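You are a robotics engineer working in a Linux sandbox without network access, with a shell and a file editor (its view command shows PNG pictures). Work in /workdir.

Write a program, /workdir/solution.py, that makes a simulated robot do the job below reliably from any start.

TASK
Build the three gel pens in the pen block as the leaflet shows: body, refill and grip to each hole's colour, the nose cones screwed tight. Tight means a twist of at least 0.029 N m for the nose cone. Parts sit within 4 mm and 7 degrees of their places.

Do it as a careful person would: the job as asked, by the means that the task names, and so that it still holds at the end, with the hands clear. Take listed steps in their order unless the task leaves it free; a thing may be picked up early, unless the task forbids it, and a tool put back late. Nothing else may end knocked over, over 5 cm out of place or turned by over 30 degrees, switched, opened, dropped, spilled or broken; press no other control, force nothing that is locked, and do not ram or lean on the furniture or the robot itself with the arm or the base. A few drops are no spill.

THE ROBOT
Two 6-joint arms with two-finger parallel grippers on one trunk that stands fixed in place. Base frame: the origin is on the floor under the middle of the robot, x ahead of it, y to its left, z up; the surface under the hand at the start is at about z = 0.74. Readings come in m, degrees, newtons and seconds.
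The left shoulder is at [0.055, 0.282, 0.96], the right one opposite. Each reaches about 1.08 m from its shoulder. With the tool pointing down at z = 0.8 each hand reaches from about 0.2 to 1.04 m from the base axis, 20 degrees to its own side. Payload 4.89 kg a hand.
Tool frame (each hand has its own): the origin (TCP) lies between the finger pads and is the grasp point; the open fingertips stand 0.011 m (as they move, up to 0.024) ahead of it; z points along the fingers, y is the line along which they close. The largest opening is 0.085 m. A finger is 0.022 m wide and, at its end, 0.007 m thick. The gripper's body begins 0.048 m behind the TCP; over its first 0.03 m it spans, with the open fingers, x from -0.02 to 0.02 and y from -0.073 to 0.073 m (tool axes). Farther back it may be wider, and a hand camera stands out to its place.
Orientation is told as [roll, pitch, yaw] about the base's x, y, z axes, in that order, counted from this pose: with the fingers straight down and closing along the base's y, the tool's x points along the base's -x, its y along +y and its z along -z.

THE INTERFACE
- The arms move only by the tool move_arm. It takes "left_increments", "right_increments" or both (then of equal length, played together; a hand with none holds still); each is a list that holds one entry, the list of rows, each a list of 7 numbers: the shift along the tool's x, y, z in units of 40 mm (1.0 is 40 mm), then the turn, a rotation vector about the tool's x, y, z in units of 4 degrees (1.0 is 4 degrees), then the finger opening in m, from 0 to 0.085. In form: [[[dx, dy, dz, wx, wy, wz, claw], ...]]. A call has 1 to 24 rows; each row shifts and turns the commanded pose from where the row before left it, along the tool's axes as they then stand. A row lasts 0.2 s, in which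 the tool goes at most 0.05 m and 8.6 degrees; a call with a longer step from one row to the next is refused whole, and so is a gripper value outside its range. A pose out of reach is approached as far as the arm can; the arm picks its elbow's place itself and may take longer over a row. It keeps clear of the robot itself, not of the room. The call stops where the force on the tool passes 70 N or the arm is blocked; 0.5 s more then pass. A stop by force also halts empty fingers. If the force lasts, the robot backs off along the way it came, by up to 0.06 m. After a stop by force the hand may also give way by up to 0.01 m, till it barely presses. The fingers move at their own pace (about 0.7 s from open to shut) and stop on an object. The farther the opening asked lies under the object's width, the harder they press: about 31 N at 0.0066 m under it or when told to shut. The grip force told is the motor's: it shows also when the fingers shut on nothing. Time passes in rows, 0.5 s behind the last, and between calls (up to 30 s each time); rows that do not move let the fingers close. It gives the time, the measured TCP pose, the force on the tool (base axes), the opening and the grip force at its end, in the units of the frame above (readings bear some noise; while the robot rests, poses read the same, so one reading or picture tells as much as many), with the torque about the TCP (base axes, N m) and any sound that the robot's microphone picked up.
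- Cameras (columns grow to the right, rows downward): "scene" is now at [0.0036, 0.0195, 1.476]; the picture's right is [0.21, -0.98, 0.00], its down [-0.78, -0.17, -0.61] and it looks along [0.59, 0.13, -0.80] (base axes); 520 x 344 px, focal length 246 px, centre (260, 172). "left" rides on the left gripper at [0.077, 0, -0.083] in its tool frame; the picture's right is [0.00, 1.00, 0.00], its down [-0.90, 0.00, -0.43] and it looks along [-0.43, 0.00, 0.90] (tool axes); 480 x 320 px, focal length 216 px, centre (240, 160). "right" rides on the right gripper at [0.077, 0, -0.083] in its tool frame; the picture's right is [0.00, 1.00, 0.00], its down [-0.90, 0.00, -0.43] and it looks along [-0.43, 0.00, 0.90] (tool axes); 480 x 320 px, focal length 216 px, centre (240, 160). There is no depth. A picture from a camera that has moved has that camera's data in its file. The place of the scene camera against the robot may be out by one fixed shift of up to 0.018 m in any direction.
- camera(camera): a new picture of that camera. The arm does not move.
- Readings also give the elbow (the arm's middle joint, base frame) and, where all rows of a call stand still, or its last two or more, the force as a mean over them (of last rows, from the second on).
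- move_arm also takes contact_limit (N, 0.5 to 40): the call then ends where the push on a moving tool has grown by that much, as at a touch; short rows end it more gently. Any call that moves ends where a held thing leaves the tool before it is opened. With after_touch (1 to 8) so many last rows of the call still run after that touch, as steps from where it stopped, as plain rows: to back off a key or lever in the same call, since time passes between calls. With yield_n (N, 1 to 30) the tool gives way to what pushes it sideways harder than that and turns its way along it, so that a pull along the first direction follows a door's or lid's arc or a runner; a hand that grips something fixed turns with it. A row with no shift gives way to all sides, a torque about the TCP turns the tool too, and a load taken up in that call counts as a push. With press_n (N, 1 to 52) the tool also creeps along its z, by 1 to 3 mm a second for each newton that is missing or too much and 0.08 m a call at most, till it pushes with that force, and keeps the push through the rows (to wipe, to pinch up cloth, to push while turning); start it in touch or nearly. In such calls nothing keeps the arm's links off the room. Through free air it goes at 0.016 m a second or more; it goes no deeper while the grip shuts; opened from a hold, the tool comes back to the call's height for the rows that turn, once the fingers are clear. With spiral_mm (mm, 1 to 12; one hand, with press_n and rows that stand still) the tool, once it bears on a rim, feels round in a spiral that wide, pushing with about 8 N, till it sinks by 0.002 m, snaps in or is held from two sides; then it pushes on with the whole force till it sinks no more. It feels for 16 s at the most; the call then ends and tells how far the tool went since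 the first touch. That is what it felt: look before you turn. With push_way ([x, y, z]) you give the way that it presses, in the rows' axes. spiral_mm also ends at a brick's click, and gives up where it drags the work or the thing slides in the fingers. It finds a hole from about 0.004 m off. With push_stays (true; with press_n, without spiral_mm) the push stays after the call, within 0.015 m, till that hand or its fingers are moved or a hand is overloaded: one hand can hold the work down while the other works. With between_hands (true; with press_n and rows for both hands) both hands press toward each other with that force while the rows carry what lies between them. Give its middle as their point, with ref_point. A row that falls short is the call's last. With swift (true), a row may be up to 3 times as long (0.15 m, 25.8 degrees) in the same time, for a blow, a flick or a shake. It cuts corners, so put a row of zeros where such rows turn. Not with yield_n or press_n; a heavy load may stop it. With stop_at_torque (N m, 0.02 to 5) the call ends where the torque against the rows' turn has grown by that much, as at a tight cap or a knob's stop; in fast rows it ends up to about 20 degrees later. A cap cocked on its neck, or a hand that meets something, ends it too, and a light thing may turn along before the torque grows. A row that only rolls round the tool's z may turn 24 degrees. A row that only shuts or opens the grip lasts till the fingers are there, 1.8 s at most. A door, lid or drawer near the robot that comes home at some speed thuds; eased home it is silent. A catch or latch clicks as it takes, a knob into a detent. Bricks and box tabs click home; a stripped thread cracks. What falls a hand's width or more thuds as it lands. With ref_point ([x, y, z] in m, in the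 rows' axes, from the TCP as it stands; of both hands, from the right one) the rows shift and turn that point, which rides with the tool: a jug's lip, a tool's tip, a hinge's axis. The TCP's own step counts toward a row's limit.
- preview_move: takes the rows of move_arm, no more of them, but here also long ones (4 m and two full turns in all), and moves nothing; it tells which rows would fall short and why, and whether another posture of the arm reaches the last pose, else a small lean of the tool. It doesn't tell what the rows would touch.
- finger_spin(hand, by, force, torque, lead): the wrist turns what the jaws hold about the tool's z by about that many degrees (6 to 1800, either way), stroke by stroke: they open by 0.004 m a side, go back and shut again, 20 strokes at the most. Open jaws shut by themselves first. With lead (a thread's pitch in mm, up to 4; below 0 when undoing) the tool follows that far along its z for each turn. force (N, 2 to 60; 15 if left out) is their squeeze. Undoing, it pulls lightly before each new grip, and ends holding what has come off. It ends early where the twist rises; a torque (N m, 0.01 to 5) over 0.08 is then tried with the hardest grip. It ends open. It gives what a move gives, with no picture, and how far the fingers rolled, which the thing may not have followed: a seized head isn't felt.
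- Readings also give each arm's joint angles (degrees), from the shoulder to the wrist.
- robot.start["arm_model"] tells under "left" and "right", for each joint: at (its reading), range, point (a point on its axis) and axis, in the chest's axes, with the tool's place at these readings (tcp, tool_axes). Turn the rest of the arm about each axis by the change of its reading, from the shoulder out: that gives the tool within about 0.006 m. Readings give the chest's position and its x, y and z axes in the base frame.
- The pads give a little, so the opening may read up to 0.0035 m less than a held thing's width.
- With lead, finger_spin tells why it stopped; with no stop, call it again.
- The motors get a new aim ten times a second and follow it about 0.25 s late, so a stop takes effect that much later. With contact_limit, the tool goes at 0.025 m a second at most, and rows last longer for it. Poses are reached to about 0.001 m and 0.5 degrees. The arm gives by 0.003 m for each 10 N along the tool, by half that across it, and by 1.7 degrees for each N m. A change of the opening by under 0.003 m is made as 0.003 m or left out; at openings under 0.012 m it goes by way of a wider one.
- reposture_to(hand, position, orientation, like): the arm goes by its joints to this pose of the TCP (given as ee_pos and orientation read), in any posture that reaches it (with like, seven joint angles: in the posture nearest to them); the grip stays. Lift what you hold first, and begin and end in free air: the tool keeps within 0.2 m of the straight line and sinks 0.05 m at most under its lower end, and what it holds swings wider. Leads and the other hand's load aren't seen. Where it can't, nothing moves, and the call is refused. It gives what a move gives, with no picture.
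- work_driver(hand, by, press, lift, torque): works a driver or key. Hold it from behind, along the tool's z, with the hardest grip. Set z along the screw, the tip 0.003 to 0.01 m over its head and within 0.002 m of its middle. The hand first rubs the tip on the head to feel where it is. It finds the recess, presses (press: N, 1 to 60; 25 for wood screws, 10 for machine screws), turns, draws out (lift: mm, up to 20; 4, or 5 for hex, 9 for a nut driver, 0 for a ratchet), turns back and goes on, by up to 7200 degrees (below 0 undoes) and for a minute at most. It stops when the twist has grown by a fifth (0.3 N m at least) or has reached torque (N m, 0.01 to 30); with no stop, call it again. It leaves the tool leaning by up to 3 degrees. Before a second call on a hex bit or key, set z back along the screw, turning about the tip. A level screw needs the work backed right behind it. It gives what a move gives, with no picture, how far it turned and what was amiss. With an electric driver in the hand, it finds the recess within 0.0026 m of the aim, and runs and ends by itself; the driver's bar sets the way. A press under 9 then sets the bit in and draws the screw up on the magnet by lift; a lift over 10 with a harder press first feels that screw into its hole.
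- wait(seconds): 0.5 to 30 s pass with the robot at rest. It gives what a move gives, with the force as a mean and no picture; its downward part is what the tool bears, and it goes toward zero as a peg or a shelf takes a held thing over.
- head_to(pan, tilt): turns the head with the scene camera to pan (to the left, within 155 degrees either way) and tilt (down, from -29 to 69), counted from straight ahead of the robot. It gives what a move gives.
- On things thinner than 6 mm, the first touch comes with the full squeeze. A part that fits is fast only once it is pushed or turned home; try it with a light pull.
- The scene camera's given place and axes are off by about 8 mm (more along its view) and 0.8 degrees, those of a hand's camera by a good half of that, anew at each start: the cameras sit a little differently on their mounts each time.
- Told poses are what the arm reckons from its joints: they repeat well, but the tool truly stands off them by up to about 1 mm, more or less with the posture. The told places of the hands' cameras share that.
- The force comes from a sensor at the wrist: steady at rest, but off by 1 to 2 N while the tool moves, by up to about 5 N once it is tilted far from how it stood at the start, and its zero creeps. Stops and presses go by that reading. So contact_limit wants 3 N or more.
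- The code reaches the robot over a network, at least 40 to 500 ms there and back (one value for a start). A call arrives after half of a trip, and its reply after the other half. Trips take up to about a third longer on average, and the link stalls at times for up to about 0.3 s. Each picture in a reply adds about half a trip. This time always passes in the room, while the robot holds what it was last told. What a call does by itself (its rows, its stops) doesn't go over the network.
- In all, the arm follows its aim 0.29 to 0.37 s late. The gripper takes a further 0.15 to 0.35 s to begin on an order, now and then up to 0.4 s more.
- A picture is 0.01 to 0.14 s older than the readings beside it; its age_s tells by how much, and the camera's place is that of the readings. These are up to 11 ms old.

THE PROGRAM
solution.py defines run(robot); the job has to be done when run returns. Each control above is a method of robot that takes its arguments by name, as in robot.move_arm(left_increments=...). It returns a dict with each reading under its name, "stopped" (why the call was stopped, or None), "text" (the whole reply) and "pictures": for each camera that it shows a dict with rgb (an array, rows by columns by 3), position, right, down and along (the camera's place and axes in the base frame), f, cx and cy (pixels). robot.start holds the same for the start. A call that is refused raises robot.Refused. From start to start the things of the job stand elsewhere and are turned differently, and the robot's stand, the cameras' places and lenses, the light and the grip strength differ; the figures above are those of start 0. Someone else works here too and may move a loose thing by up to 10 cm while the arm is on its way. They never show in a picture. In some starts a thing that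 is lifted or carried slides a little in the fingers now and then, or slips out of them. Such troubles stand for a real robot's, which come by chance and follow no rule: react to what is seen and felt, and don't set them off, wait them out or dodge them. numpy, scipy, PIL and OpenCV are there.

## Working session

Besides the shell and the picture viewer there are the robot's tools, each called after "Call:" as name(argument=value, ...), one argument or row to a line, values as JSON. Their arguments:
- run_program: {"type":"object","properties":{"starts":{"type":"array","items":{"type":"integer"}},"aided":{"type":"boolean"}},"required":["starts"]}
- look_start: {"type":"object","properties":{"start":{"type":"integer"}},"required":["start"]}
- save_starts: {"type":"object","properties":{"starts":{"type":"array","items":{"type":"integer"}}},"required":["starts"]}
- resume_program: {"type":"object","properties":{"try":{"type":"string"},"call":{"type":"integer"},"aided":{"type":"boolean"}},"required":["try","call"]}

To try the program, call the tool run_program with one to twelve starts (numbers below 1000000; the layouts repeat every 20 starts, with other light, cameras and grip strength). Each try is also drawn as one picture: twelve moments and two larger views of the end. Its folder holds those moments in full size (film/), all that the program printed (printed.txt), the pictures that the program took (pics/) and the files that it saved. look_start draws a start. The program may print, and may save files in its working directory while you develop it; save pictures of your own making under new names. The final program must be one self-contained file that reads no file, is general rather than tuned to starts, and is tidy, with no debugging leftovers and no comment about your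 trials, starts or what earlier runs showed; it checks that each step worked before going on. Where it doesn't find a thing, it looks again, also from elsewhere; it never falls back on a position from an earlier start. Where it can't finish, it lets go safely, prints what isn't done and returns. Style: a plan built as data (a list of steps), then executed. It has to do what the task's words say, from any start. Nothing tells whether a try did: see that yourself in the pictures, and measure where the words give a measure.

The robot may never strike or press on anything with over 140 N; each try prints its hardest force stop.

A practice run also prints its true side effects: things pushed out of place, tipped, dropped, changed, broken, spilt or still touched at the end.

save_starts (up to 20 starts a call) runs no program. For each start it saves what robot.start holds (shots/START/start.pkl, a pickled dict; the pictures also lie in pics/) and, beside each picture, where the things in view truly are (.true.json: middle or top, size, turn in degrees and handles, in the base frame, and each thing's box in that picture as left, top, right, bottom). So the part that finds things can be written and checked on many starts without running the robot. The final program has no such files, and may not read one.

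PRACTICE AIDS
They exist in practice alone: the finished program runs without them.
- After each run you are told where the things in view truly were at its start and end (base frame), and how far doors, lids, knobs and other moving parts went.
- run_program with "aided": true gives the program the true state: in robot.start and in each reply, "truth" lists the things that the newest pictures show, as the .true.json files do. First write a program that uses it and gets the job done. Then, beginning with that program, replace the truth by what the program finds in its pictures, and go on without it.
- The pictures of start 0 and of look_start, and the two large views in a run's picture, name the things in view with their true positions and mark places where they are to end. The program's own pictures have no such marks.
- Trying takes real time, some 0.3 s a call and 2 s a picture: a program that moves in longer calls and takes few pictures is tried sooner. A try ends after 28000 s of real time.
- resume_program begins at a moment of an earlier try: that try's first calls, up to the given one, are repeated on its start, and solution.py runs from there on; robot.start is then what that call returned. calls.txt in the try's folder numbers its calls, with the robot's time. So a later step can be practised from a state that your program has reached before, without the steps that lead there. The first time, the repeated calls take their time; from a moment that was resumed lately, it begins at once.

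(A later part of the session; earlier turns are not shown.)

View /workdir/runs/026_start18/film.png

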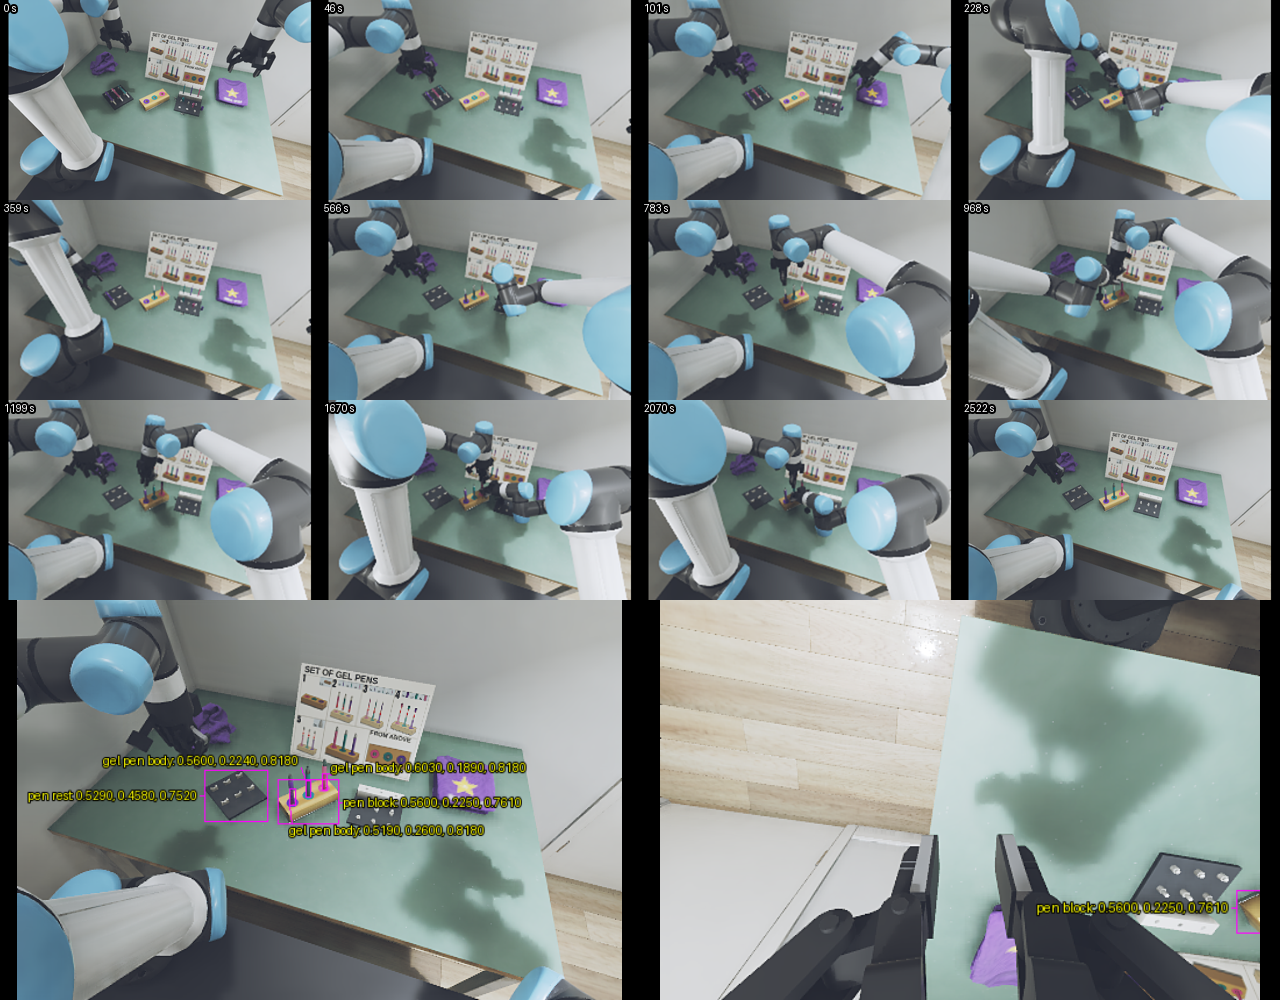

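```bash
cd /workdir; ls; wc -l src/*.py solution.py; ls runs | tail -30
```

```text
__pycache__
data
dev
pics
runs
shots
solution.py
src
src_v1
start0
view
   256 src/p1_geometry.py
   163 src/p2_motion.py
   326 src/p3_view.py
   403 src/p4_parts.py
   198 src/p5_choices.py
   624 src/p6_builder.py
  2061 solution.py
  4031 total
022_start2
022_start3
022_start4
022_start5
022_start6
022_start7
022_start8
022_start9
023_start1
024_start0
024_start1
024_start2
024_start3
024_start4
024_start5
024_start6
024_start7
025_start0
026_start10
026_start11
026_start12
026_start13
026_start14
026_start15
026_start16
026_start17
026_start18
026_start19
026_start8
026_start9
```

```bash
cd /workdir; cat src/p1_geometry.py src/p2_motion.py
```

```text
"""Builds three gel pens in the pen block: bodies, then refills, then grips, then nose cones."""
from dataclasses import dataclass, replace
from itertools import pairwise, permutations, product

import cv2
import numpy as np
from scipy import ndimage, optimize
from scipy.sparse.csgraph import dijkstra
from scipy.spatial.transform import Rotation

UP = np.array([0.0, 0.0, 1.0])
FLIP = np.diag([-1.0, 1.0, -1.0])
TABLE = 0.74


class Trouble(Exception):
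    """A step cannot go on as it was planned."""


class Lost(Trouble):
    """A part is nowhere to be found, so that trying again is of no use."""


# ---------------------------------------------------------------- geometry

def unit(v):
    v = np.asarray(v, float)
    return v / np.maximum(np.linalg.norm(v, axis=-1, keepdims=True), 1e-12)


def dist(a, b):
    return float(np.linalg.norm(np.subtract(a, b)))


def flat_dist(a, b):
    return dist(a[:2], b[:2])


def columns(rows):
    return [np.array(column) for column in zip(*rows)]


def at_height(point, z):
    return np.array([point[0], point[1], z])


def heading(degrees):
    return np.array([np.cos(np.radians(degrees)), np.sin(np.radians(degrees)), 0.0])


def bearing(v):
    return float(np.degrees(np.arctan2(v[1], v[0])))


def angle_between(a, b):
    return float(np.degrees(np.arccos(np.clip(unit(a) @ unit(b), -1, 1))))


def turn(vector):
    return Rotation.from_rotvec(vector).as_matrix()


def turn_of(matrix):
    return Rotation.from_matrix(matrix).as_rotvec()


def yawed(degrees):
    return turn(UP * np.radians(degrees))


def attitude(yaw, pitch=0.0, roll=0.0):
    """Tool axes. With pitch below 0 the fingers point toward yaw and the camera hangs low."""
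    return Rotation.from_euler("xyz", [roll, pitch, yaw], degrees=True).as_matrix() @ FLIP


def frame_along(axis):
    """Axes whose z is the given one and whose y is level."""
    z = unit(axis)
    y = np.cross(UP, z)
    y = unit(y) if np.linalg.norm(y) > 1e-6 else np.array([0.0, 1.0, 0.0])
    return np.column_stack([np.cross(y, z), y, z])


@dataclass
class Box:
    """A box with rounded edges; with no width it is a rod with round ends."""
    centre: np.ndarray
    axes: np.ndarray
    half: np.ndarray
    round: float = 0.0

    def moved(self, position, axes):
        return Box(position + axes @ self.centre, axes @ self.axes, self.half, self.round)

    def distance(self, points):
        out = np.abs((points - self.centre) @ self.axes) - self.half
        return np.sqrt((np.maximum(out, 0) ** 2).sum(-1)) + np.minimum(out.max(-1), 0) - self.round

    def hides(self, points, eye):
        """Whether the box stands between each point and the eye."""
        local = (points - self.centre) @ self.axes
        way = (eye - self.centre) @ self.axes - local + 1e-9
        middle, span = -local / way, (self.half + self.round - 0.0007) / np.abs(way)
        return (middle + span).min(-1) > np.maximum((middle - span).max(-1), 0)

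    def corners(self):
        signs = np.array(list(product((-1, 1), repeat=3)))
        return self.centre + (signs * (self.half + self.round)) @ self.axes.T

    def balls(self, pitch):
        """Rows of x, y, z, radius that trace the surface."""
        lines = [np.linspace(-h, h, int(np.ceil(2 * h / pitch)) + 1) for h in self.half]
        grid = np.array(list(product(*lines)))
        grid = grid[(np.abs(grid) >= self.half - 1e-9).any(1)]
        return np.column_stack([self.centre + grid @ self.axes.T, np.full(len(grid), self.round)])


def slab(low, high, rounding=0.0):
    low, high = np.array(low, float), np.array(high, float)
    return Box((low + high) / 2, np.eye(3), np.abs(high - low) / 2 - rounding, rounding)


def rod(a, b, radius):
    a, b = np.array(a, float), np.array(b, float)
    return Box((a + b) / 2, frame_along(b - a), np.array([0, 0, dist(a, b) / 2]), radius)


def clearance(balls, boxes, most=0.05):
    """Least gap between each set of balls (sets x balls x 4) and the boxes, up to `most`."""
    points, radii = balls[..., :3].reshape(-1, 3), balls[..., 3].ravel()
    gaps = np.full(len(points), most)
    for box in boxes:
        reach = np.linalg.norm(box.half) + box.round + most
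        near = np.flatnonzero(((points - box.centre) ** 2).sum(1) < (reach + radii) ** 2)
        gaps[near] = np.minimum(gaps[near], box.distance(points[near]) - radii[near])
    return gaps.reshape(balls.shape[:-1]).min(-1)


def climb(score, start, spread, rounds=12, crowd=100):
    """Cross-entropy search for the best of `score`, which rates many rows at once."""
    dice = np.random.default_rng(0)
    middle, shape = np.array(start, float), np.diag(spread)
    for _ in range(rounds):
        tries = middle + dice.standard_normal((crowd, len(middle))) @ shape.T
        tries[0] = middle
        best = tries[np.argsort(-score(tries))[:crowd // 7]]
        scatter = (best - middle).T @ (best - middle) / len(best)
        middle, shape = best.mean(0), np.linalg.cholesky(0.75 * scatter + 0.25 * shape @ shape.T)
    return middle, float(score(middle[None])[0])


# ---------------------------------------------------------------- the hand and the arm

PAD_HALF_WIDTH = 0.011
PAD_LENGTH = 0.0375
CAMERA_AT = np.array([0.077, 0.0, -0.083])
CAMERA_ALONG = unit([-0.43, 0.0, 0.90])
WIDE = 0.085


def fingertip(opening):
    """How far the fingertips stand ahead of the TCP; they swing on a link."""
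    return float(np.sqrt(0.0575 ** 2 - (opening / 2 - 0.0057) ** 2) - 0.033)


def hand_shape(opening):
    """The gripper in tool axes, as pairs of a box and the room to leave round it."""
    gap, tip = opening / 2, fingertip(opening)
    shape = [(rod((0, 0, -0.098), (0, 0, -0.15), 0.04), 0.008),
             (slab((-0.021, -0.04, -0.1), (0.021, 0.04, -0.048), 0.008), 0.005),
             (slab(CAMERA_AT + (-0.02, -0.017, -0.03), CAMERA_AT + (0.026, 0.017, 0.007), 0.006), 0.006),
             (rod((0.03, 0, -0.11), CAMERA_AT + (0, 0, -0.015), 0.008), 0.006)]
    for side in (-1, 1):
        knuckle = (0, side * (gap + 0.025), tip - 0.051)
        elbow = (0, side * (0.055 + 0.18 * gap), -0.064 - 0.5 * gap)
        shape += [(slab((-0.011, side * gap, tip - PAD_LENGTH), (0.011, side * (gap + 0.0075), tip)), 0.0),
                  (slab((-0.011, side * gap, tip - 0.05), (0.011, side * (gap + 0.0135), tip - 0.009)), 0.0005),
                  (slab((-0.0195, side * gap, tip - 0.066), (0.0195, side * (gap + 0.016), tip - 0.049), 0.004), 0.002)]
        for a, b, width in ((knuckle, (0, side * (gap + 0.009), tip - 0.022), 0.005), (knuckle, elbow, 0.013),
                            (elbow, (0, side * 0.03, -0.083), 0.008),
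                            ((0, side * (gap + 0.007), tip - 0.058), (0, side * 0.013, -0.077), 0.013)):
            link = rod(a, b, 0.007)
            shape.append((replace(link, half=link.half + (0, width, 0)), 0.003))
    return shape


def hand_balls(opening):
    return np.vstack([box.balls(0.008 if room < 0.002 else 0.014) + (0, 0, 0, room)
                      for box, room in hand_shape(opening)])


class Chain:
    """Forward and inverse kinematics of one arm, for many poses at once."""

    def __init__(self, model, chest, chest_axes):
        used = [i for i, (low, high) in enumerate(model["range"]) if high > low]
        self.used = used
        self.at = np.radians(model["at"])[used]
        self.limits = np.radians(model["range"])[used]
        self.axes = unit(np.array(model["axis"])[used] @ chest_axes)
        self.points = chest + np.array(model["point"])[used] @ chest_axes
        self.tcp = chest + np.array(model["tcp"]) @ chest_axes
        self.tool = Rotation.from_matrix((np.array(model["tool_axes"]) @ chest_axes).T).as_matrix()
        # At zero readings the upper arm, the forearm and the first wrist link lie in one known plane.
        _, _, joints, axes = self.forward(np.zeros((1, 6)))
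        joints, axes = joints[0], axes[0]
        self.base, self.signs = joints[0], np.sign([axes[0, 2], axes[4, 0]])
        self.upper, self.fore = joints[2, 2] - joints[1, 2], joints[3, 2] - joints[2, 2]
        self.link, self.offset = joints[5, 0] - joints[3, 0], joints[4, 1] - joints[0, 1]
        self.hand = float((self.tcp - self.points[4]) @ self.tool[:, 2])

    def forward(self, q):
        """TCP, tool axes, and a point and the axis of each joint."""
        spin, shift = np.tile(np.eye(3), (len(q), 1, 1)), np.zeros((len(q), 3))
        joints, axes = [], []
        for i, (point, axis) in enumerate(zip(self.points, self.axes)):
            joints.append(spin @ point + shift)
            axes.append(spin @ axis)
            spin = spin @ turn((q[:, i] - self.at[i])[:, None] * axis)
            shift = joints[-1] - spin @ point
        return spin @ self.tcp + shift, spin @ self.tool, np.stack(joints, 1), np.stack(axes, 1)

    def inverse(self, positions, axes):
        """Joint angles with the elbow up, and the degrees left till a joint ends or the arm meets itself."""
        along = axes[:, :, 2]
        wrist = positions - self.hand * along - self.base
        radius = np.sqrt(np.maximum(wrist[:, 0] ** 2 + wrist[:, 1] ** 2 - self.offset ** 2, 1e-9))
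        pan = np.arctan2(wrist[:, 1], wrist[:, 0]) - np.arctan2(self.offset, radius)
        ahead = along[:, 0] * np.cos(pan) + along[:, 1] * np.sin(pan)
        aside = along[:, 1] * np.cos(pan) - along[:, 0] * np.sin(pan)
        rise = np.arctan2(ahead, -along[:, 2])
        out, high = radius - self.link * np.cos(rise), wrist[:, 2] - self.link * np.sin(rise)
        cosine = (out ** 2 + high ** 2 - self.upper ** 2 - self.fore ** 2) / (2 * self.upper * self.fore)
        elbow = np.arccos(np.clip(cosine, -1, 1))
        lift = np.arctan2(out, high) - np.arctan2(self.fore * np.sin(elbow), self.upper + self.fore * np.cos(elbow))
        q = np.column_stack([pan * self.signs[0], lift, elbow, lift + elbow + rise,
                             np.pi / 2 + self.signs[1] * np.arcsin(np.clip(aside, -1, 1)), np.zeros(len(pan))])
        _, reached, joints, joint_axes = self.forward(q)
        q[:, 5] = np.arctan2((np.cross(reached[:, :, 0], axes[:, :, 0]) * joint_axes[:, 5]).sum(1),
                             (reached[:, :, 0] * axes[:, :, 0]).sum(1))
        spare = np.minimum(q - self.limits[:, 0], self.limits[:, 1] - q)
        spare[:, 2] = np.minimum(np.minimum(np.radians(159), np.radians(113) + 0.4 * q[:, 3]) - elbow, elbow - np.radians(14))
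        spare[:, 4] = np.minimum(np.radians(145) - q[:, 4], q[:, 4] - np.radians(20))
        forearm, camera = joints[:, 3] - joints[:, 2], positions + axes @ CAMERA_AT - joints[:, 2]
        nearest = forearm * np.clip((camera * forearm).sum(1, keepdims=True) / self.fore ** 2, 0, 1)
        return q, np.degrees(np.minimum(spare.min(1), 10 * (np.linalg.norm(camera - nearest, axis=1) - 0.095)))

    def links(self, q):
        """The arm's links as (one end, other end, radius), the hand left out."""
        tcp, tool, joints, axes = self.forward(q)
        inward = axes[:, 1] * np.sign(self.offset)
        elbow, wrist = joints[:, 2], joints[:, 4]
        return [(joints[:, 1], elbow + 0.138 * inward, 0.068), (elbow + 0.15 * inward, elbow, 0.068),
                (elbow, joints[:, 3], 0.05), (joints[:, 3] - 0.03 * inward, wrist + 0.025 * inward, 0.05),
                (wrist - 0.025 * self.signs[1] * axes[:, 4], tcp - self.hand * tool[:, :, 2], 0.048),
                (tcp - (self.hand + 0.025) * tool[:, :, 2], tcp - 0.15 * tool[:, :, 2], 0.046)]


OUT_OF_REACH = "out of reach"


class Arm:
    """One arm: its readings, its commanded pose and its moves.

    Poses are kept in the frame of the work; `bias` is what this arm's readings are off by."""

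    def __init__(self, robot, name):
        start = robot.start
        self.robot, self.name = robot, name
        self.side = 1 if name == "left" else -1
        self.chain = Chain(start["arm_model"][name], np.array(start["chest position"]), np.array(start["chest axes"]))
        self.bias = np.zeros(3)
        self.load, self.least_opening = None, 0.0
        self.read(start)
        self.aim, self.aim_axes, self.claw = self.position, self.axes, min(self.opening, WIDE)

    def read(self, reply):
        def value(key):
            return np.array(reply[f"{self.name}_{key}"], float)
        roll, pitch, yaw = value("orientation")
        self.position, self.axes = value("ee_pos") - self.bias, attitude(yaw, pitch, roll)
        self.opening, self.squeeze = float(value("opening")), float(value("grasp_force"))
        self.force, self.moment = value("ft_force"), value("moment")
        self.q = np.radians(value("joint angles"))[self.chain.used]

    def add_bias(self, change):
        self.bias, self.position, self.aim = self.bias + change, self.position - change, self.aim - change

    def rest_here(self, reply):
        """Takes the measured pose as the commanded one."""
        self.read(reply)
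        self.aim, self.aim_axes = self.position, self.axes

    def play(self, rows, **options):
        reply = self.robot.move_arm(**{f"{self.name}_increments": [rows]}, **options)
        self.read(reply)
        return reply

    def set_claw(self, opening):
        self.claw = float(opening)
        self.play([[0.0] * 6 + [self.claw]])

    def follow(self, positions, axes, speed=0.22, **options):
        """Goes through the poses in straight lines. Tells why it stopped, or None."""
        rows, at, at_axes = [], self.aim, self.aim_axes
        for position, goal_axes in zip(positions, axes):
            spin = turn_of(at_axes.T @ goal_axes)
            count = int(max(dist(position, at) / (0.2 * speed), np.linalg.norm(spin) / np.radians(8.4))) + 1
            for done in range(count):
                shift = (at_axes @ turn(spin * done / count)).T @ (position - at) / count
                rows.append([*map(float, shift / 0.04), *map(float, np.degrees(spin) / count / 4), self.claw])
            at, at_axes = position, goal_axes
        for first in range(0, len(rows), 24):
            reply = self.play(rows[first:first + 24], **options)
            self.rest_here(reply)
            if reply["stopped"] or OUT_OF_REACH in reply["text"]:
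                return reply["stopped"] or OUT_OF_REACH
        share = 0 if "contact_limit" in options else 0.5
        self.aim = at + share * (self.position - at)
        self.aim_axes = at_axes @ turn(share * turn_of(at_axes.T @ self.axes))
        return None

    def line(self, position, axes=None, speed=0.08, **options):
        """Goes straight to a pose that is near in attitude. Tells why it stopped, or None."""
        return self.follow([position], [self.aim_axes if axes is None else axes], speed, **options)

    def leg(self, start, goal):
        """Poses on a straight line; the hand turns the way that its joints allow."""
        q = self.chain.inverse(np.array([start[0], goal[0]]), np.array([start[1], goal[1]]))[0]
        rough = self.chain.forward(np.linspace(q[0], q[1], 9))[1]
        swing = np.linalg.norm(turn_of(rough[:-1].transpose(0, 2, 1) @ rough[1:]), axis=1).sum()
        share = np.linspace(0, 1, int(max(dist(start[0], goal[0]) / 0.025, swing / np.radians(6.4))) + 4)[1:, None]
        share = (share + share ** 2 * (3 - 2 * share)) / 2
        axes = self.chain.forward(q[0] + share * (q[1] - q[0]))[1]
        axes = axes @ turn(share * turn_of(axes[-1].T @ goal[1]))
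        return start[0] + share * (goal[0] - start[0]), axes

    def shape(self, position=None, axes=None, opening=None):
        """The whole arm as boxes."""
        if position is None:
            position, axes, opening = self.position, self.axes, self.opening
        q = self.chain.inverse(position[None], axes[None])[0]
        return ([box.moved(position, axes) for box, _ in hand_shape(opening)]
                + [rod(a[0], b[0], radius) for a, b, radius in self.chain.links(q)])

    def room(self, positions, axes, opening, boxes, load=None):
        """For each pose the gap to the boxes (below 0 out of reach) and the degrees left in the joints."""
        q, spare = self.chain.inverse(positions, axes)
        gaps = np.full(len(q), -1.0)
        local = hand_balls(opening)
        if load is not None:
            local = np.vstack([local, load.balls()])
        for chunk in np.array_split(np.flatnonzero(spare > -3), len(q) // 200 + 1):
            if not len(chunk):
                continue
            centres = [positions[chunk, None] + local[:, :3] @ axes[chunk].transpose(0, 2, 1)]
            radii = [local[:, 3]]
            for a, b, radius in self.chain.links(q[chunk]):
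                share = np.linspace(0, 1, int(dist(a[0], b[0]) / 0.04) + 2)[:, None]
                centres.append(a[:, None] + share * (b - a)[:, None])
                radii.append(np.full(len(share), radius + 0.015))
            centres = np.concatenate(centres, 1)
            radii = np.broadcast_to(np.concatenate(radii)[:, None], (*centres.shape[:2], 1))
            gaps[chunk] = clearance(np.concatenate([centres, radii], 2), boxes)
        return gaps, spare

    def home(self):
        return np.array([0.38, 0.42 * self.side, TABLE + 0.3]), attitude(-10 * self.side)

    def waypoints(self, ends):
        """Poses to go by: above and behind both ends, and strewn between them and the arm's home."""
        dice = np.random.default_rng(0)
        q = self.chain.inverse(*columns([*ends, self.home()]))[0]
        positions, axes = self.chain.forward(dice.dirichlet((0.7,) * 3, 50) @ q + dice.normal(0, 0.15, (50, 6)))[:2]
        near = [(at + step * way, turned) for at, turned in ends for step in (0.04, 0.1, 0.18)
                for way in (UP, -turned[:, 2], unit(at_height(self.chain.base, at[2] + 0.2) - at))]
        return near + list(zip(positions + dice.uniform(0, 0.12, (50, 1)) * UP, axes)) + [self.home()]

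    def route(self, position, axes, boxes, berth):
        """The quickest way to a pose that gives the boxes a berth, as a list of legs, or None."""
        ends = [(self.aim, self.aim_axes), (position, axes)]
        opening = self.opening if self.load is not None else self.claw
        end_gaps, end_spare = self.room(*columns(ends), opening, boxes, self.load)

        def are_clear(points, turns):
            gaps, spare = self.room(points, turns, opening, boxes, self.load)
            wanted = np.min([gap - 0.002 + 0.12 * np.linalg.norm(points - end[0], axis=1) for gap, end in zip(end_gaps, ends)], 0)
            return (gaps >= np.minimum(wanted, berth)) & (spare > min(end_spare[0] - 0.5, 1.5))

        def clear_leg(start, goal):
            leg = self.leg(start, goal)
            smooth = np.abs(np.diff(self.chain.inverse(*leg)[0], axis=0)).max() < np.radians(20)
            return leg if smooth and all(are_clear(leg[0][i::3], leg[1][i::3]).all() for i in (1, 0, 2)) else None

        if end_gaps[1] < -0.003:
            return None
        legs = {(0, 1): clear_leg(*ends)}
        if legs[0, 1]:
            return [legs[0, 1]]
        others = self.waypoints(ends)
        stops = ends + [stop for stop, clear in zip(others, are_clear(*columns(others))) if clear]
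        points, wrists = columns(stops)[0], self.chain.inverse(*columns(stops))[0][:, 3:]
        seconds = 1.5 + np.hypot(np.linalg.norm(points - points[:, None], axis=2) / 0.125,
                                 np.linalg.norm(wrists - wrists[:, None], axis=2) / 0.6)
        while len(legs) < 250:
            onward, path = dijkstra(seconds, indices=1, return_predecessors=True)[1], [0]
            if onward[0] < 0:
                break
            while path[-1] != 1:
                path.append(onward[path[-1]])
            for a, b in pairwise(path):
                if (a, b) not in legs:
                    legs[a, b] = clear_leg(stops[a], stops[b])
                if legs[a, b] is None:
                    seconds[a, b] = seconds[b, a] = np.inf
                    break
            else:
                return [legs[pair] for pair in pairwise(path)]
        return None
```

```bash
cd /workdir; cat src/p3_view.py
```

```text
# ---------------------------------------------------------------- pictures

COLOURS = ("pink", "teal", "purple")
HUES = {"pink": (22, 22, 0.22), "purple": (66, 22, 0.22), "teal": (176, 24, 0.25),
        "wood": (-68, 36, 0.14), "mat": (-140, 42, 0.10)}
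MAT_TINT = np.array([-0.09, -0.08])


def sample(image, pixels):
    """The image at fractional pixel places; not a number outside it."""
    flat = pixels.reshape(-1, 2).astype(np.float32) - 0.5
    padded = np.vstack([flat, np.zeros((-len(flat) % 256, 2), np.float32)]).reshape(-1, 256, 2)
    found = cv2.remap(image, padded, None, cv2.INTER_LINEAR, borderMode=cv2.BORDER_CONSTANT, borderValue=(np.nan,) * 4)
    return found.reshape(-1, *image.shape[2:])[:len(flat)].reshape(*pixels.shape[:-1], *image.shape[2:])


def blur(image, sigma):
    return cv2.GaussianBlur(np.float32(image), (0, 0), sigma)


def ramp(value, low, high):
    return np.clip((value - low) / (high - low), 0, 1)


def lattice(xs, ys, z):
    return np.array([[x, y, z] for x in xs for y in ys], float)


def circle(count):
    angles = np.linspace(0, 2 * np.pi, count, endpoint=False)
    return np.column_stack([np.cos(angles), np.sin(angles), np.zeros(count)])


class Eye:
    """A camera: how it is off on its mount, and what grey looks like in it."""

    def __init__(self, name, arm=None):
        self.name, self.arm, self.lens, self.grey = name, arm, np.zeros(6), None


class View:
    """A picture with its camera. In its maps, what the robot hides is not a number."""

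    def __init__(self, picture, eye, robot_boxes=()):
        self.eye = eye
        self.told = np.array(picture["position"], float)
        self.told_axes = Rotation.from_matrix(
            np.column_stack([picture["right"], picture["down"], picture["along"]])).as_matrix()
        self.focal, self.middle = float(picture["f"]), np.array([picture["cx"], picture["cy"]], float)
        self.settle()
        rgb = np.asarray(picture["rgb"])
        self.size = rgb.shape[:2]
        self.blind = np.where(self.cover(robot_boxes, 3), np.nan, 0).astype(np.float32)
        tone = np.log(blur(rgb, 0.6) + 25)
        smooth = np.log(blur(rgb, 0.9) + 12)
        tint = smooth[..., [0, 2]] - smooth[..., 1:2] + self.blind[..., None]
        if eye.grey is None:
            table = lattice(np.arange(0.35, 0.7, 0.01), np.arange(-0.4, 0.5, 0.01), TABLE)
            eye.grey = np.nanmedian(sample(np.ascontiguousarray(tint), self.project(table)), 0) - MAT_TINT
        self.tint = np.float32(tint - eye.grey)
        self.maps = {"tone": tone + self.blind[..., None], "light": tone.mean(2) + self.blind,
                     "yellow": self.tint[..., 0] / 2 - self.tint[..., 1], "odd": self.blind}
        strength = np.hypot(self.tint[..., 0], self.tint[..., 1])
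        hue = np.degrees(np.arctan2(self.tint[..., 1], self.tint[..., 0]))
        for name, (middle, width, full) in HUES.items():
            off = np.abs((hue - middle + 180) % 360 - 180)
            self.maps[name] = np.float32(ramp(strength, full / 4, full) * ramp(off, width + 4, width - 8))
        self.maps["vivid"] = sum(self.maps[name] for name in COLOURS)

    def settle(self, lens=None):
        """Puts the camera where it truly sits on its mount."""
        bias = np.zeros(3) if self.eye.arm is None else self.eye.arm.bias
        lens = self.eye.lens if lens is None else lens
        self.position, self.axes = self.told - bias + self.told_axes @ lens[:3], self.told_axes @ turn(lens[3:])

    def project(self, points):
        local = (points - self.position) @ self.axes
        return self.middle + self.focal * local[..., :2] / np.maximum(local[..., 2:], 0.01)

    def at(self, name, points):
        return sample(self.maps[name], self.project(points))

    def cover(self, boxes, margin=0):
        """The pixels that the boxes take up."""
        mask = np.zeros(self.size, np.uint8)
        for box in boxes:
            corners = box.corners()
            if ((corners - self.position) @ self.axes[:, 2]).max() > 0.01:
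                cv2.fillConvexPoly(mask, cv2.convexHull(np.int32(8 * (self.project(corners) - 0.5))), 1, shift=3)
        return cv2.dilate(mask, np.ones((2 * margin + 1,) * 2, np.uint8)) > 0

    def mark_odd(self, plates, clutter):
        """Maps what differs from the bare mat or plate around it."""
        tops = [replace(box, centre=box.centre + box.half[2] * UP, half=box.half * (1, 1, 0)) for box in plates]
        ground = np.uint8(1 + self.cover(plates) + self.cover(tops)) * ~self.cover(clutter) * ~np.isnan(self.blind)
        looks = np.nan_to_num(np.dstack([0.55 * self.maps["light"], self.tint]))
        reach = 0.011 * self.focal / (self.position[2] - TABLE)
        odd = np.full(self.size, np.nan, np.float32)
        for label in (1, 2, 3):
            inside = cv2.erode(np.uint8(ground == label), np.ones((4, 4), np.uint8), anchor=(2, 2)) > 0
            inside = cv2.erode(np.uint8(inside), np.ones((2, 2), np.uint8), anchor=(0, 0)) > 0
            weight = np.float32(inside)
            for _ in range(3):
                small = cv2.resize(np.dstack([looks * weight[..., None], weight]), None, fx=0.25, fy=0.25,
                                   interpolation=cv2.INTER_AREA)
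                usual = cv2.resize(blur(small, reach / 4), self.size[::-1])
                off = np.linalg.norm(looks - usual[..., :3] / (usual[..., 3:] + 1e-6), axis=2)
                weight = np.float32(inside / (1 + (off / 0.05) ** 4))
            odd[inside] = ramp(off, 0.025, 0.11)[inside]
        self.maps["odd"] = odd


# ---------------------------------------------------------------- the things that stand on the table

BLOCK_TOP, RING_RADIUS, HOLE_PITCH = 0.7811, 0.01763, 0.055
PLATE_TOP, ROW_PITCH = 0.75, 0.045
ROW = np.array([-ROW_PITCH, 0, ROW_PITCH])
LEAFLET_LEAN, LEAFLET_HALF = np.array([0.134, 0, 0.265]), 0.21


class Stand:
    """A thing that stands flat on the table, with its pose as x, y and yaw in radians."""
    half, top, yaws = None, PLATE_TOP, range(0, 360, 12)
    least, sure = 1.2, 2.0
    rim_cues = (("mat", 1.0), ("light", 1.0))

    def __init__(self):
        self.pose = None
        self.seen_close = False     # whether a hand's camera has ever measured it
        self.found = False          # whether the last look for it succeeded

    def local_boxes(self):
        return [slab((-self.half[0], -self.half[1], TABLE), (*self.half, self.top))]

    def boxes(self):
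        return [box.moved(at_height(self.pose, 0), turn(self.pose[2] * UP)) for box in self.local_boxes()]

    def place(self, local, poses=None):
        poses = self.pose if poses is None else poses
        return local @ np.swapaxes(turn(poses[..., 2:] * UP), -1, -2) + (poses * (1, 1, 0))[..., None, :]

    def middle(self):
        return at_height(self.pose, self.top)

    def cues(self, margin):
        """Rows of a map, points where it is high, points where it is low, and a weight."""
        raise NotImplementedError

    def score(self, views, poses, margin):
        total = np.zeros(len(poses))
        pairs = [(name, self.place(high, poses), self.place(low, poses), weight)
                 for name, high, low, weight in self.cues(margin)]
        if self.half is not None:
            out = np.repeat(np.round(circle(4)), 8, 0)
            edge = (out + np.cross(UP, out) * np.tile(np.linspace(-0.85, 0.85, 8), 4)[:, None]) * (*self.half, 0)
            outer, inner = self.place(edge + margin * out, poses), self.place(edge - margin * out, poses)
        for view in views:
            rim = []
            if self.half is not None:
                facing = ((view.position - outer) * (outer - inner)).sum(-1, keepdims=True) > 0
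                level = np.where(facing, TABLE, self.top) * UP
                rim = [(name, outer + level, inner + level, weight) for name, weight in self.rim_cues]
            for name, high, low, weight in pairs + rim:
                step = np.nan_to_num(view.at(name, high) - view.at(name, low))
                total += weight * np.tanh(step * (3 if name == "light" else 1)).mean(1)
        return total / len(views)

    def search(self, views, middle, reach):
        """Tries the likely yaws at each spot within reach that is not bare mat. Gives the best pose and its score."""
        steps = np.arange(-reach, reach + 0.001, 0.012)
        spots = lattice(middle[0] + steps, middle[1] + steps, self.top + 0.005)
        bare = np.mean([np.nan_to_num(view.at("mat", spots[:, None] + 0.025 * circle(6)), nan=0.8).mean(1) for view in views], 0)
        spots = spots[(bare < max(0.7, bare.min() + 0.01)) & (spots[:, 0] > 0.3)]
        yaws = np.degrees(self.pose[2]) + np.arange(-48, 49, 12) if self.seen_close else self.yaws
        poses = np.array([[x, y, np.radians(yaw)] for x, y, _ in spots for yaw in yaws])
        scores = np.concatenate([self.score(views, chunk, 0.009) for chunk in np.array_split(poses, len(poses) // 2000 + 1)])
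        starts = []
        for _ in range(1 if self.seen_close else 3):
            starts.append(poses[np.argmax(scores)])
            scores[(np.abs(poses - starts[-1]) < (0.02, 0.02, 0.5)).all(1)] = -np.inf
        if np.ptp(yaws) > 180:
            starts.append(starts[0] + (0, 0, np.pi))
        return max((self.refined(views, start) for start in starts), key=lambda fit: fit[1])

    def refined(self, views, pose):
        """The best pose near the given one, and its score."""
        first = pose
        for margin in (0.007, 0.003):
            pose, score = climb(lambda x: self.score(views, x, margin) - 50 * ((x - first)[:, :2] ** 2).sum(1), pose,
                                (margin / 2, margin / 2, margin * 8), rounds=7, crowd=60)
        return pose, score


def dot_cue(name, spots, margin, radius, drop):
    """Small things that stand out from the plate around them."""
    ring = circle(4) @ yawed(45)
    high = spots[:, None] + ring * max(radius - margin, 0)
    low = spots[:, None] + ring * (radius + margin + drop / 2) - drop * UP
    return name, high.reshape(-1, 3), low.reshape(-1, 3), 1.0


class Block(Stand):
    name, least, sure = "pen block", 0.65, 1.0
    half, top, yaws = (0.086, 0.0385), BLOCK_TOP, range(0, 180, 12)
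    rim_cues = (("mat", 0.5), ("wood", -0.5))
    spots = lattice((-HOLE_PITCH, 0, HOLE_PITCH), (0,), BLOCK_TOP)

    def cues(self, margin):
        inner = (self.spots[:, None] + circle(12) * max(RING_RADIUS - margin, 0.012)).reshape(-1, 3)
        outer = (self.spots[:, None] + circle(12) * (RING_RADIUS + margin)).reshape(-1, 3)
        return [("vivid", inner, outer, 1.0), ("wood", outer, inner, 1.0)]

    def marks(self, hole):
        """Flat boxes over what could be taken for a part: the ring round one hole, and the three holes."""
        return [Box(spot, yawed(np.degrees(self.pose[2]) + yaw), np.array([1, 1, 0]) * (0.0155 if i == hole else 0.006))
                for i, spot in enumerate(self.place(self.spots)) for yaw in (0, 45)]

    def holes(self, views):
        """Which hole has which colour."""
        rings = self.place((self.spots[:, None] + circle(12) * 0.013).reshape(-1, 3)).reshape(3, -1, 3)
        shares = {name: sum(np.nan_to_num(view.at(name, rings)).sum(1) for view in views) for name in COLOURS}
        order = max(permutations(COLOURS), key=lambda names: sum(shares[name][i] for i, name in enumerate(names)))
        return {name: i for i, name in enumerate(order)}

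    def fit_rings(self, views, calibrate=False):
        """Fits the pose to the rings' edges, and with `calibrate` the camera's mount too.

        Tells how much of the rings' edges lies where it should in the picture that fits worst."""
        outline = (self.spots[:, None] + circle(48) * RING_RADIUS).reshape(-1, 3)
        eye = views[0].eye
        first = np.concatenate([self.pose, [0.0], eye.lens] if calibrate else [self.pose, [0.0]])
        leeway = np.array([1, 1, 1, 0.02 if calibrate else 0.0003] + [0.004] * 3 + [0.008] * 3)[:len(first)]

        def pixels(view, x):
            view.settle(x[4:] if calibrate else None)
            return view.project(self.place(outline, x[:3]) + x[3] * UP).reshape(3, -1, 2)

        def misfit(x):
            rows = [((pixels(view, x) - edge) * out).sum(-1)[good] for view, (edge, out, good) in zip(views, seen)]
            return np.concatenate(rows + [2 * (x - first) / leeway])

        x = first
        for reach in (10, 5, 3) if calibrate else (4, 3):
            steps, seen = np.arange(-reach, reach + 0.1, 0.25), []
            for view in views:
                ring = pixels(view, x)
                out = unit((np.roll(ring, -1, 1) - np.roll(ring, 1, 1))[..., ::-1] * (1, -1))
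                out *= np.sign((out * (ring - ring.mean(1, keepdims=True))).sum(-1, keepdims=True))
                line, across = ring[..., None, :] + out[..., None, :] * steps[:, None], out[..., None, :]
                rise = np.nan_to_num(sample(view.maps["yellow"], line + across) - sample(view.maps["yellow"], line - across))
                weight = np.maximum(rise - 0.6 * rise.max(-1, keepdims=True), 0) + 1e-9
                edge = ring + out * (weight @ steps / weight.sum(-1))[..., None]
                seen.append((edge, out, (rise.max(-1) > 0.07) & (sample(view.maps["wood"], edge + 3 * out) > 0.2)))
            x = optimize.least_squares(misfit, x, loss="soft_l1", f_scale=0.5, x_scale=0.002).x
        shares = []
        for view, (edge, out, good) in zip(views, seen):
            ring = pixels(view, x)
            shown = ~np.isnan(sample(view.blind, ring))
            fitting = good & (np.abs(((ring - edge) * out).sum(-1)) < 0.8)
            shares.append((fitting.sum() + 3) / (0.7 * good.sum() + 0.3 * shown.sum() + 3))
        self.pose = x[:3]
        if calibrate:
            eye.lens = x[4:]
            eye.arm.add_bias(x[3] * UP)
        for view in views:
            view.settle()
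        return min(shares)


class Board(Stand):
    name, half = "parts board", (0.075, 0.0675)
    pegs = np.vstack([lattice(ROW, (-0.048,), 0.762), lattice(ROW, (0.0,), 0.767)])
    sockets = lattice(ROW, (0.049,), 0.753)

    def local_boxes(self):
        boxes = super().local_boxes() + [slab((-0.0685, 0.036, PLATE_TOP), (0.0685, 0.062, 0.78))]
        for peg in self.pegs:
            boxes += [rod(at_height(peg, PLATE_TOP), at_height(peg, PLATE_TOP + 0.002), 0.0064),
                      rod(at_height(peg, PLATE_TOP), peg - 0.003 * UP, 0.0046)]
        return boxes

    def cues(self, margin):
        xs = np.linspace(-0.06, 0.06, 8)
        return [dot_cue("light", self.pegs * (1, 1, 0) + 0.756 * UP, margin, 0.006, 0.002),
                ("light", lattice(xs, (0.04, 0.058), 0.78), lattice(xs, (0.015, -0.024), PLATE_TOP), 1.0),
                ("mat", lattice(xs, (0.062 + margin,), 0.78), lattice(xs, (0.062 - margin,), 0.78), 0.5)]


class Rest(Stand):
    name, least, sure = "pen rest", 0.9, 1.3
    half = (0.08, 0.0675)
    posts = lattice((-0.047, 0.022), np.concatenate([ROW - 0.009, ROW + 0.009]), 0.764)
    cradles = lattice((0.0,), ROW, 0.766)

    def local_boxes(self):
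        return super().local_boxes() + [slab((x - 0.005, y - 0.013, PLATE_TOP), (x + 0.005, y + 0.013, 0.764))
                                        for x in (-0.047, 0.022) for y in ROW]

    def cues(self, margin):
        xs, lanes = np.linspace(-0.04, 0.015, 5), (-0.0225, 0.0225, 0.0225)
        return [("vivid", lattice(xs, ROW, 0.766), lattice(xs, lanes, 0.755), 1.0),
                ("light", lattice((0.045, 0.06), ROW, 0.766), lattice((0.045, 0.06), lanes, 0.755), 0.7),
                ("light", self.posts, self.posts + (0.006 + margin, 0, -0.006), 0.3)]


class Leaflet(Stand):
    """Its pose is the middle of its foot; it leans back along its x."""
    name, least, sure = "leaflet", 0.8, 0.0
    top, yaws = TABLE, range(-48, 49, 6)

    def local_boxes(self):
        sheet = rod(TABLE * UP, TABLE * UP + LEAFLET_LEAN, 0.004 if self.seen_close else 0.025)
        return [replace(sheet, half=sheet.half + (0, LEAFLET_HALF + 0.008, 0)),
                slab((0.1, -LEAFLET_HALF, TABLE), (0.2, LEAFLET_HALF, 0.9)),
                slab((-0.003, -LEAFLET_HALF - 0.018, TABLE), (0.21, LEAFLET_HALF + 0.018, TABLE + 0.004))]

    def cues(self, margin):
        foot, slope = lattice((0,), np.linspace(-0.2, 0.2, 20), TABLE), unit(LEAFLET_LEAN) * margin
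        sides = np.array([(0, y, TABLE) + share * LEAFLET_LEAN for y in (-LEAFLET_HALF, LEAFLET_HALF)
                          for share in np.linspace(0.05, 0.95, 10)])
        out, before = np.sign(sides) * (0, margin, 0), foot - (margin, 0, 0)
        return [("mat", before, foot + slope, 1.0), ("light", foot + slope, before, 1.0),
                ("light", sides - out, sides + out, 1.0),
                ("light", foot + LEAFLET_LEAN - slope, foot + LEAFLET_LEAN + slope, 0.3)]
```

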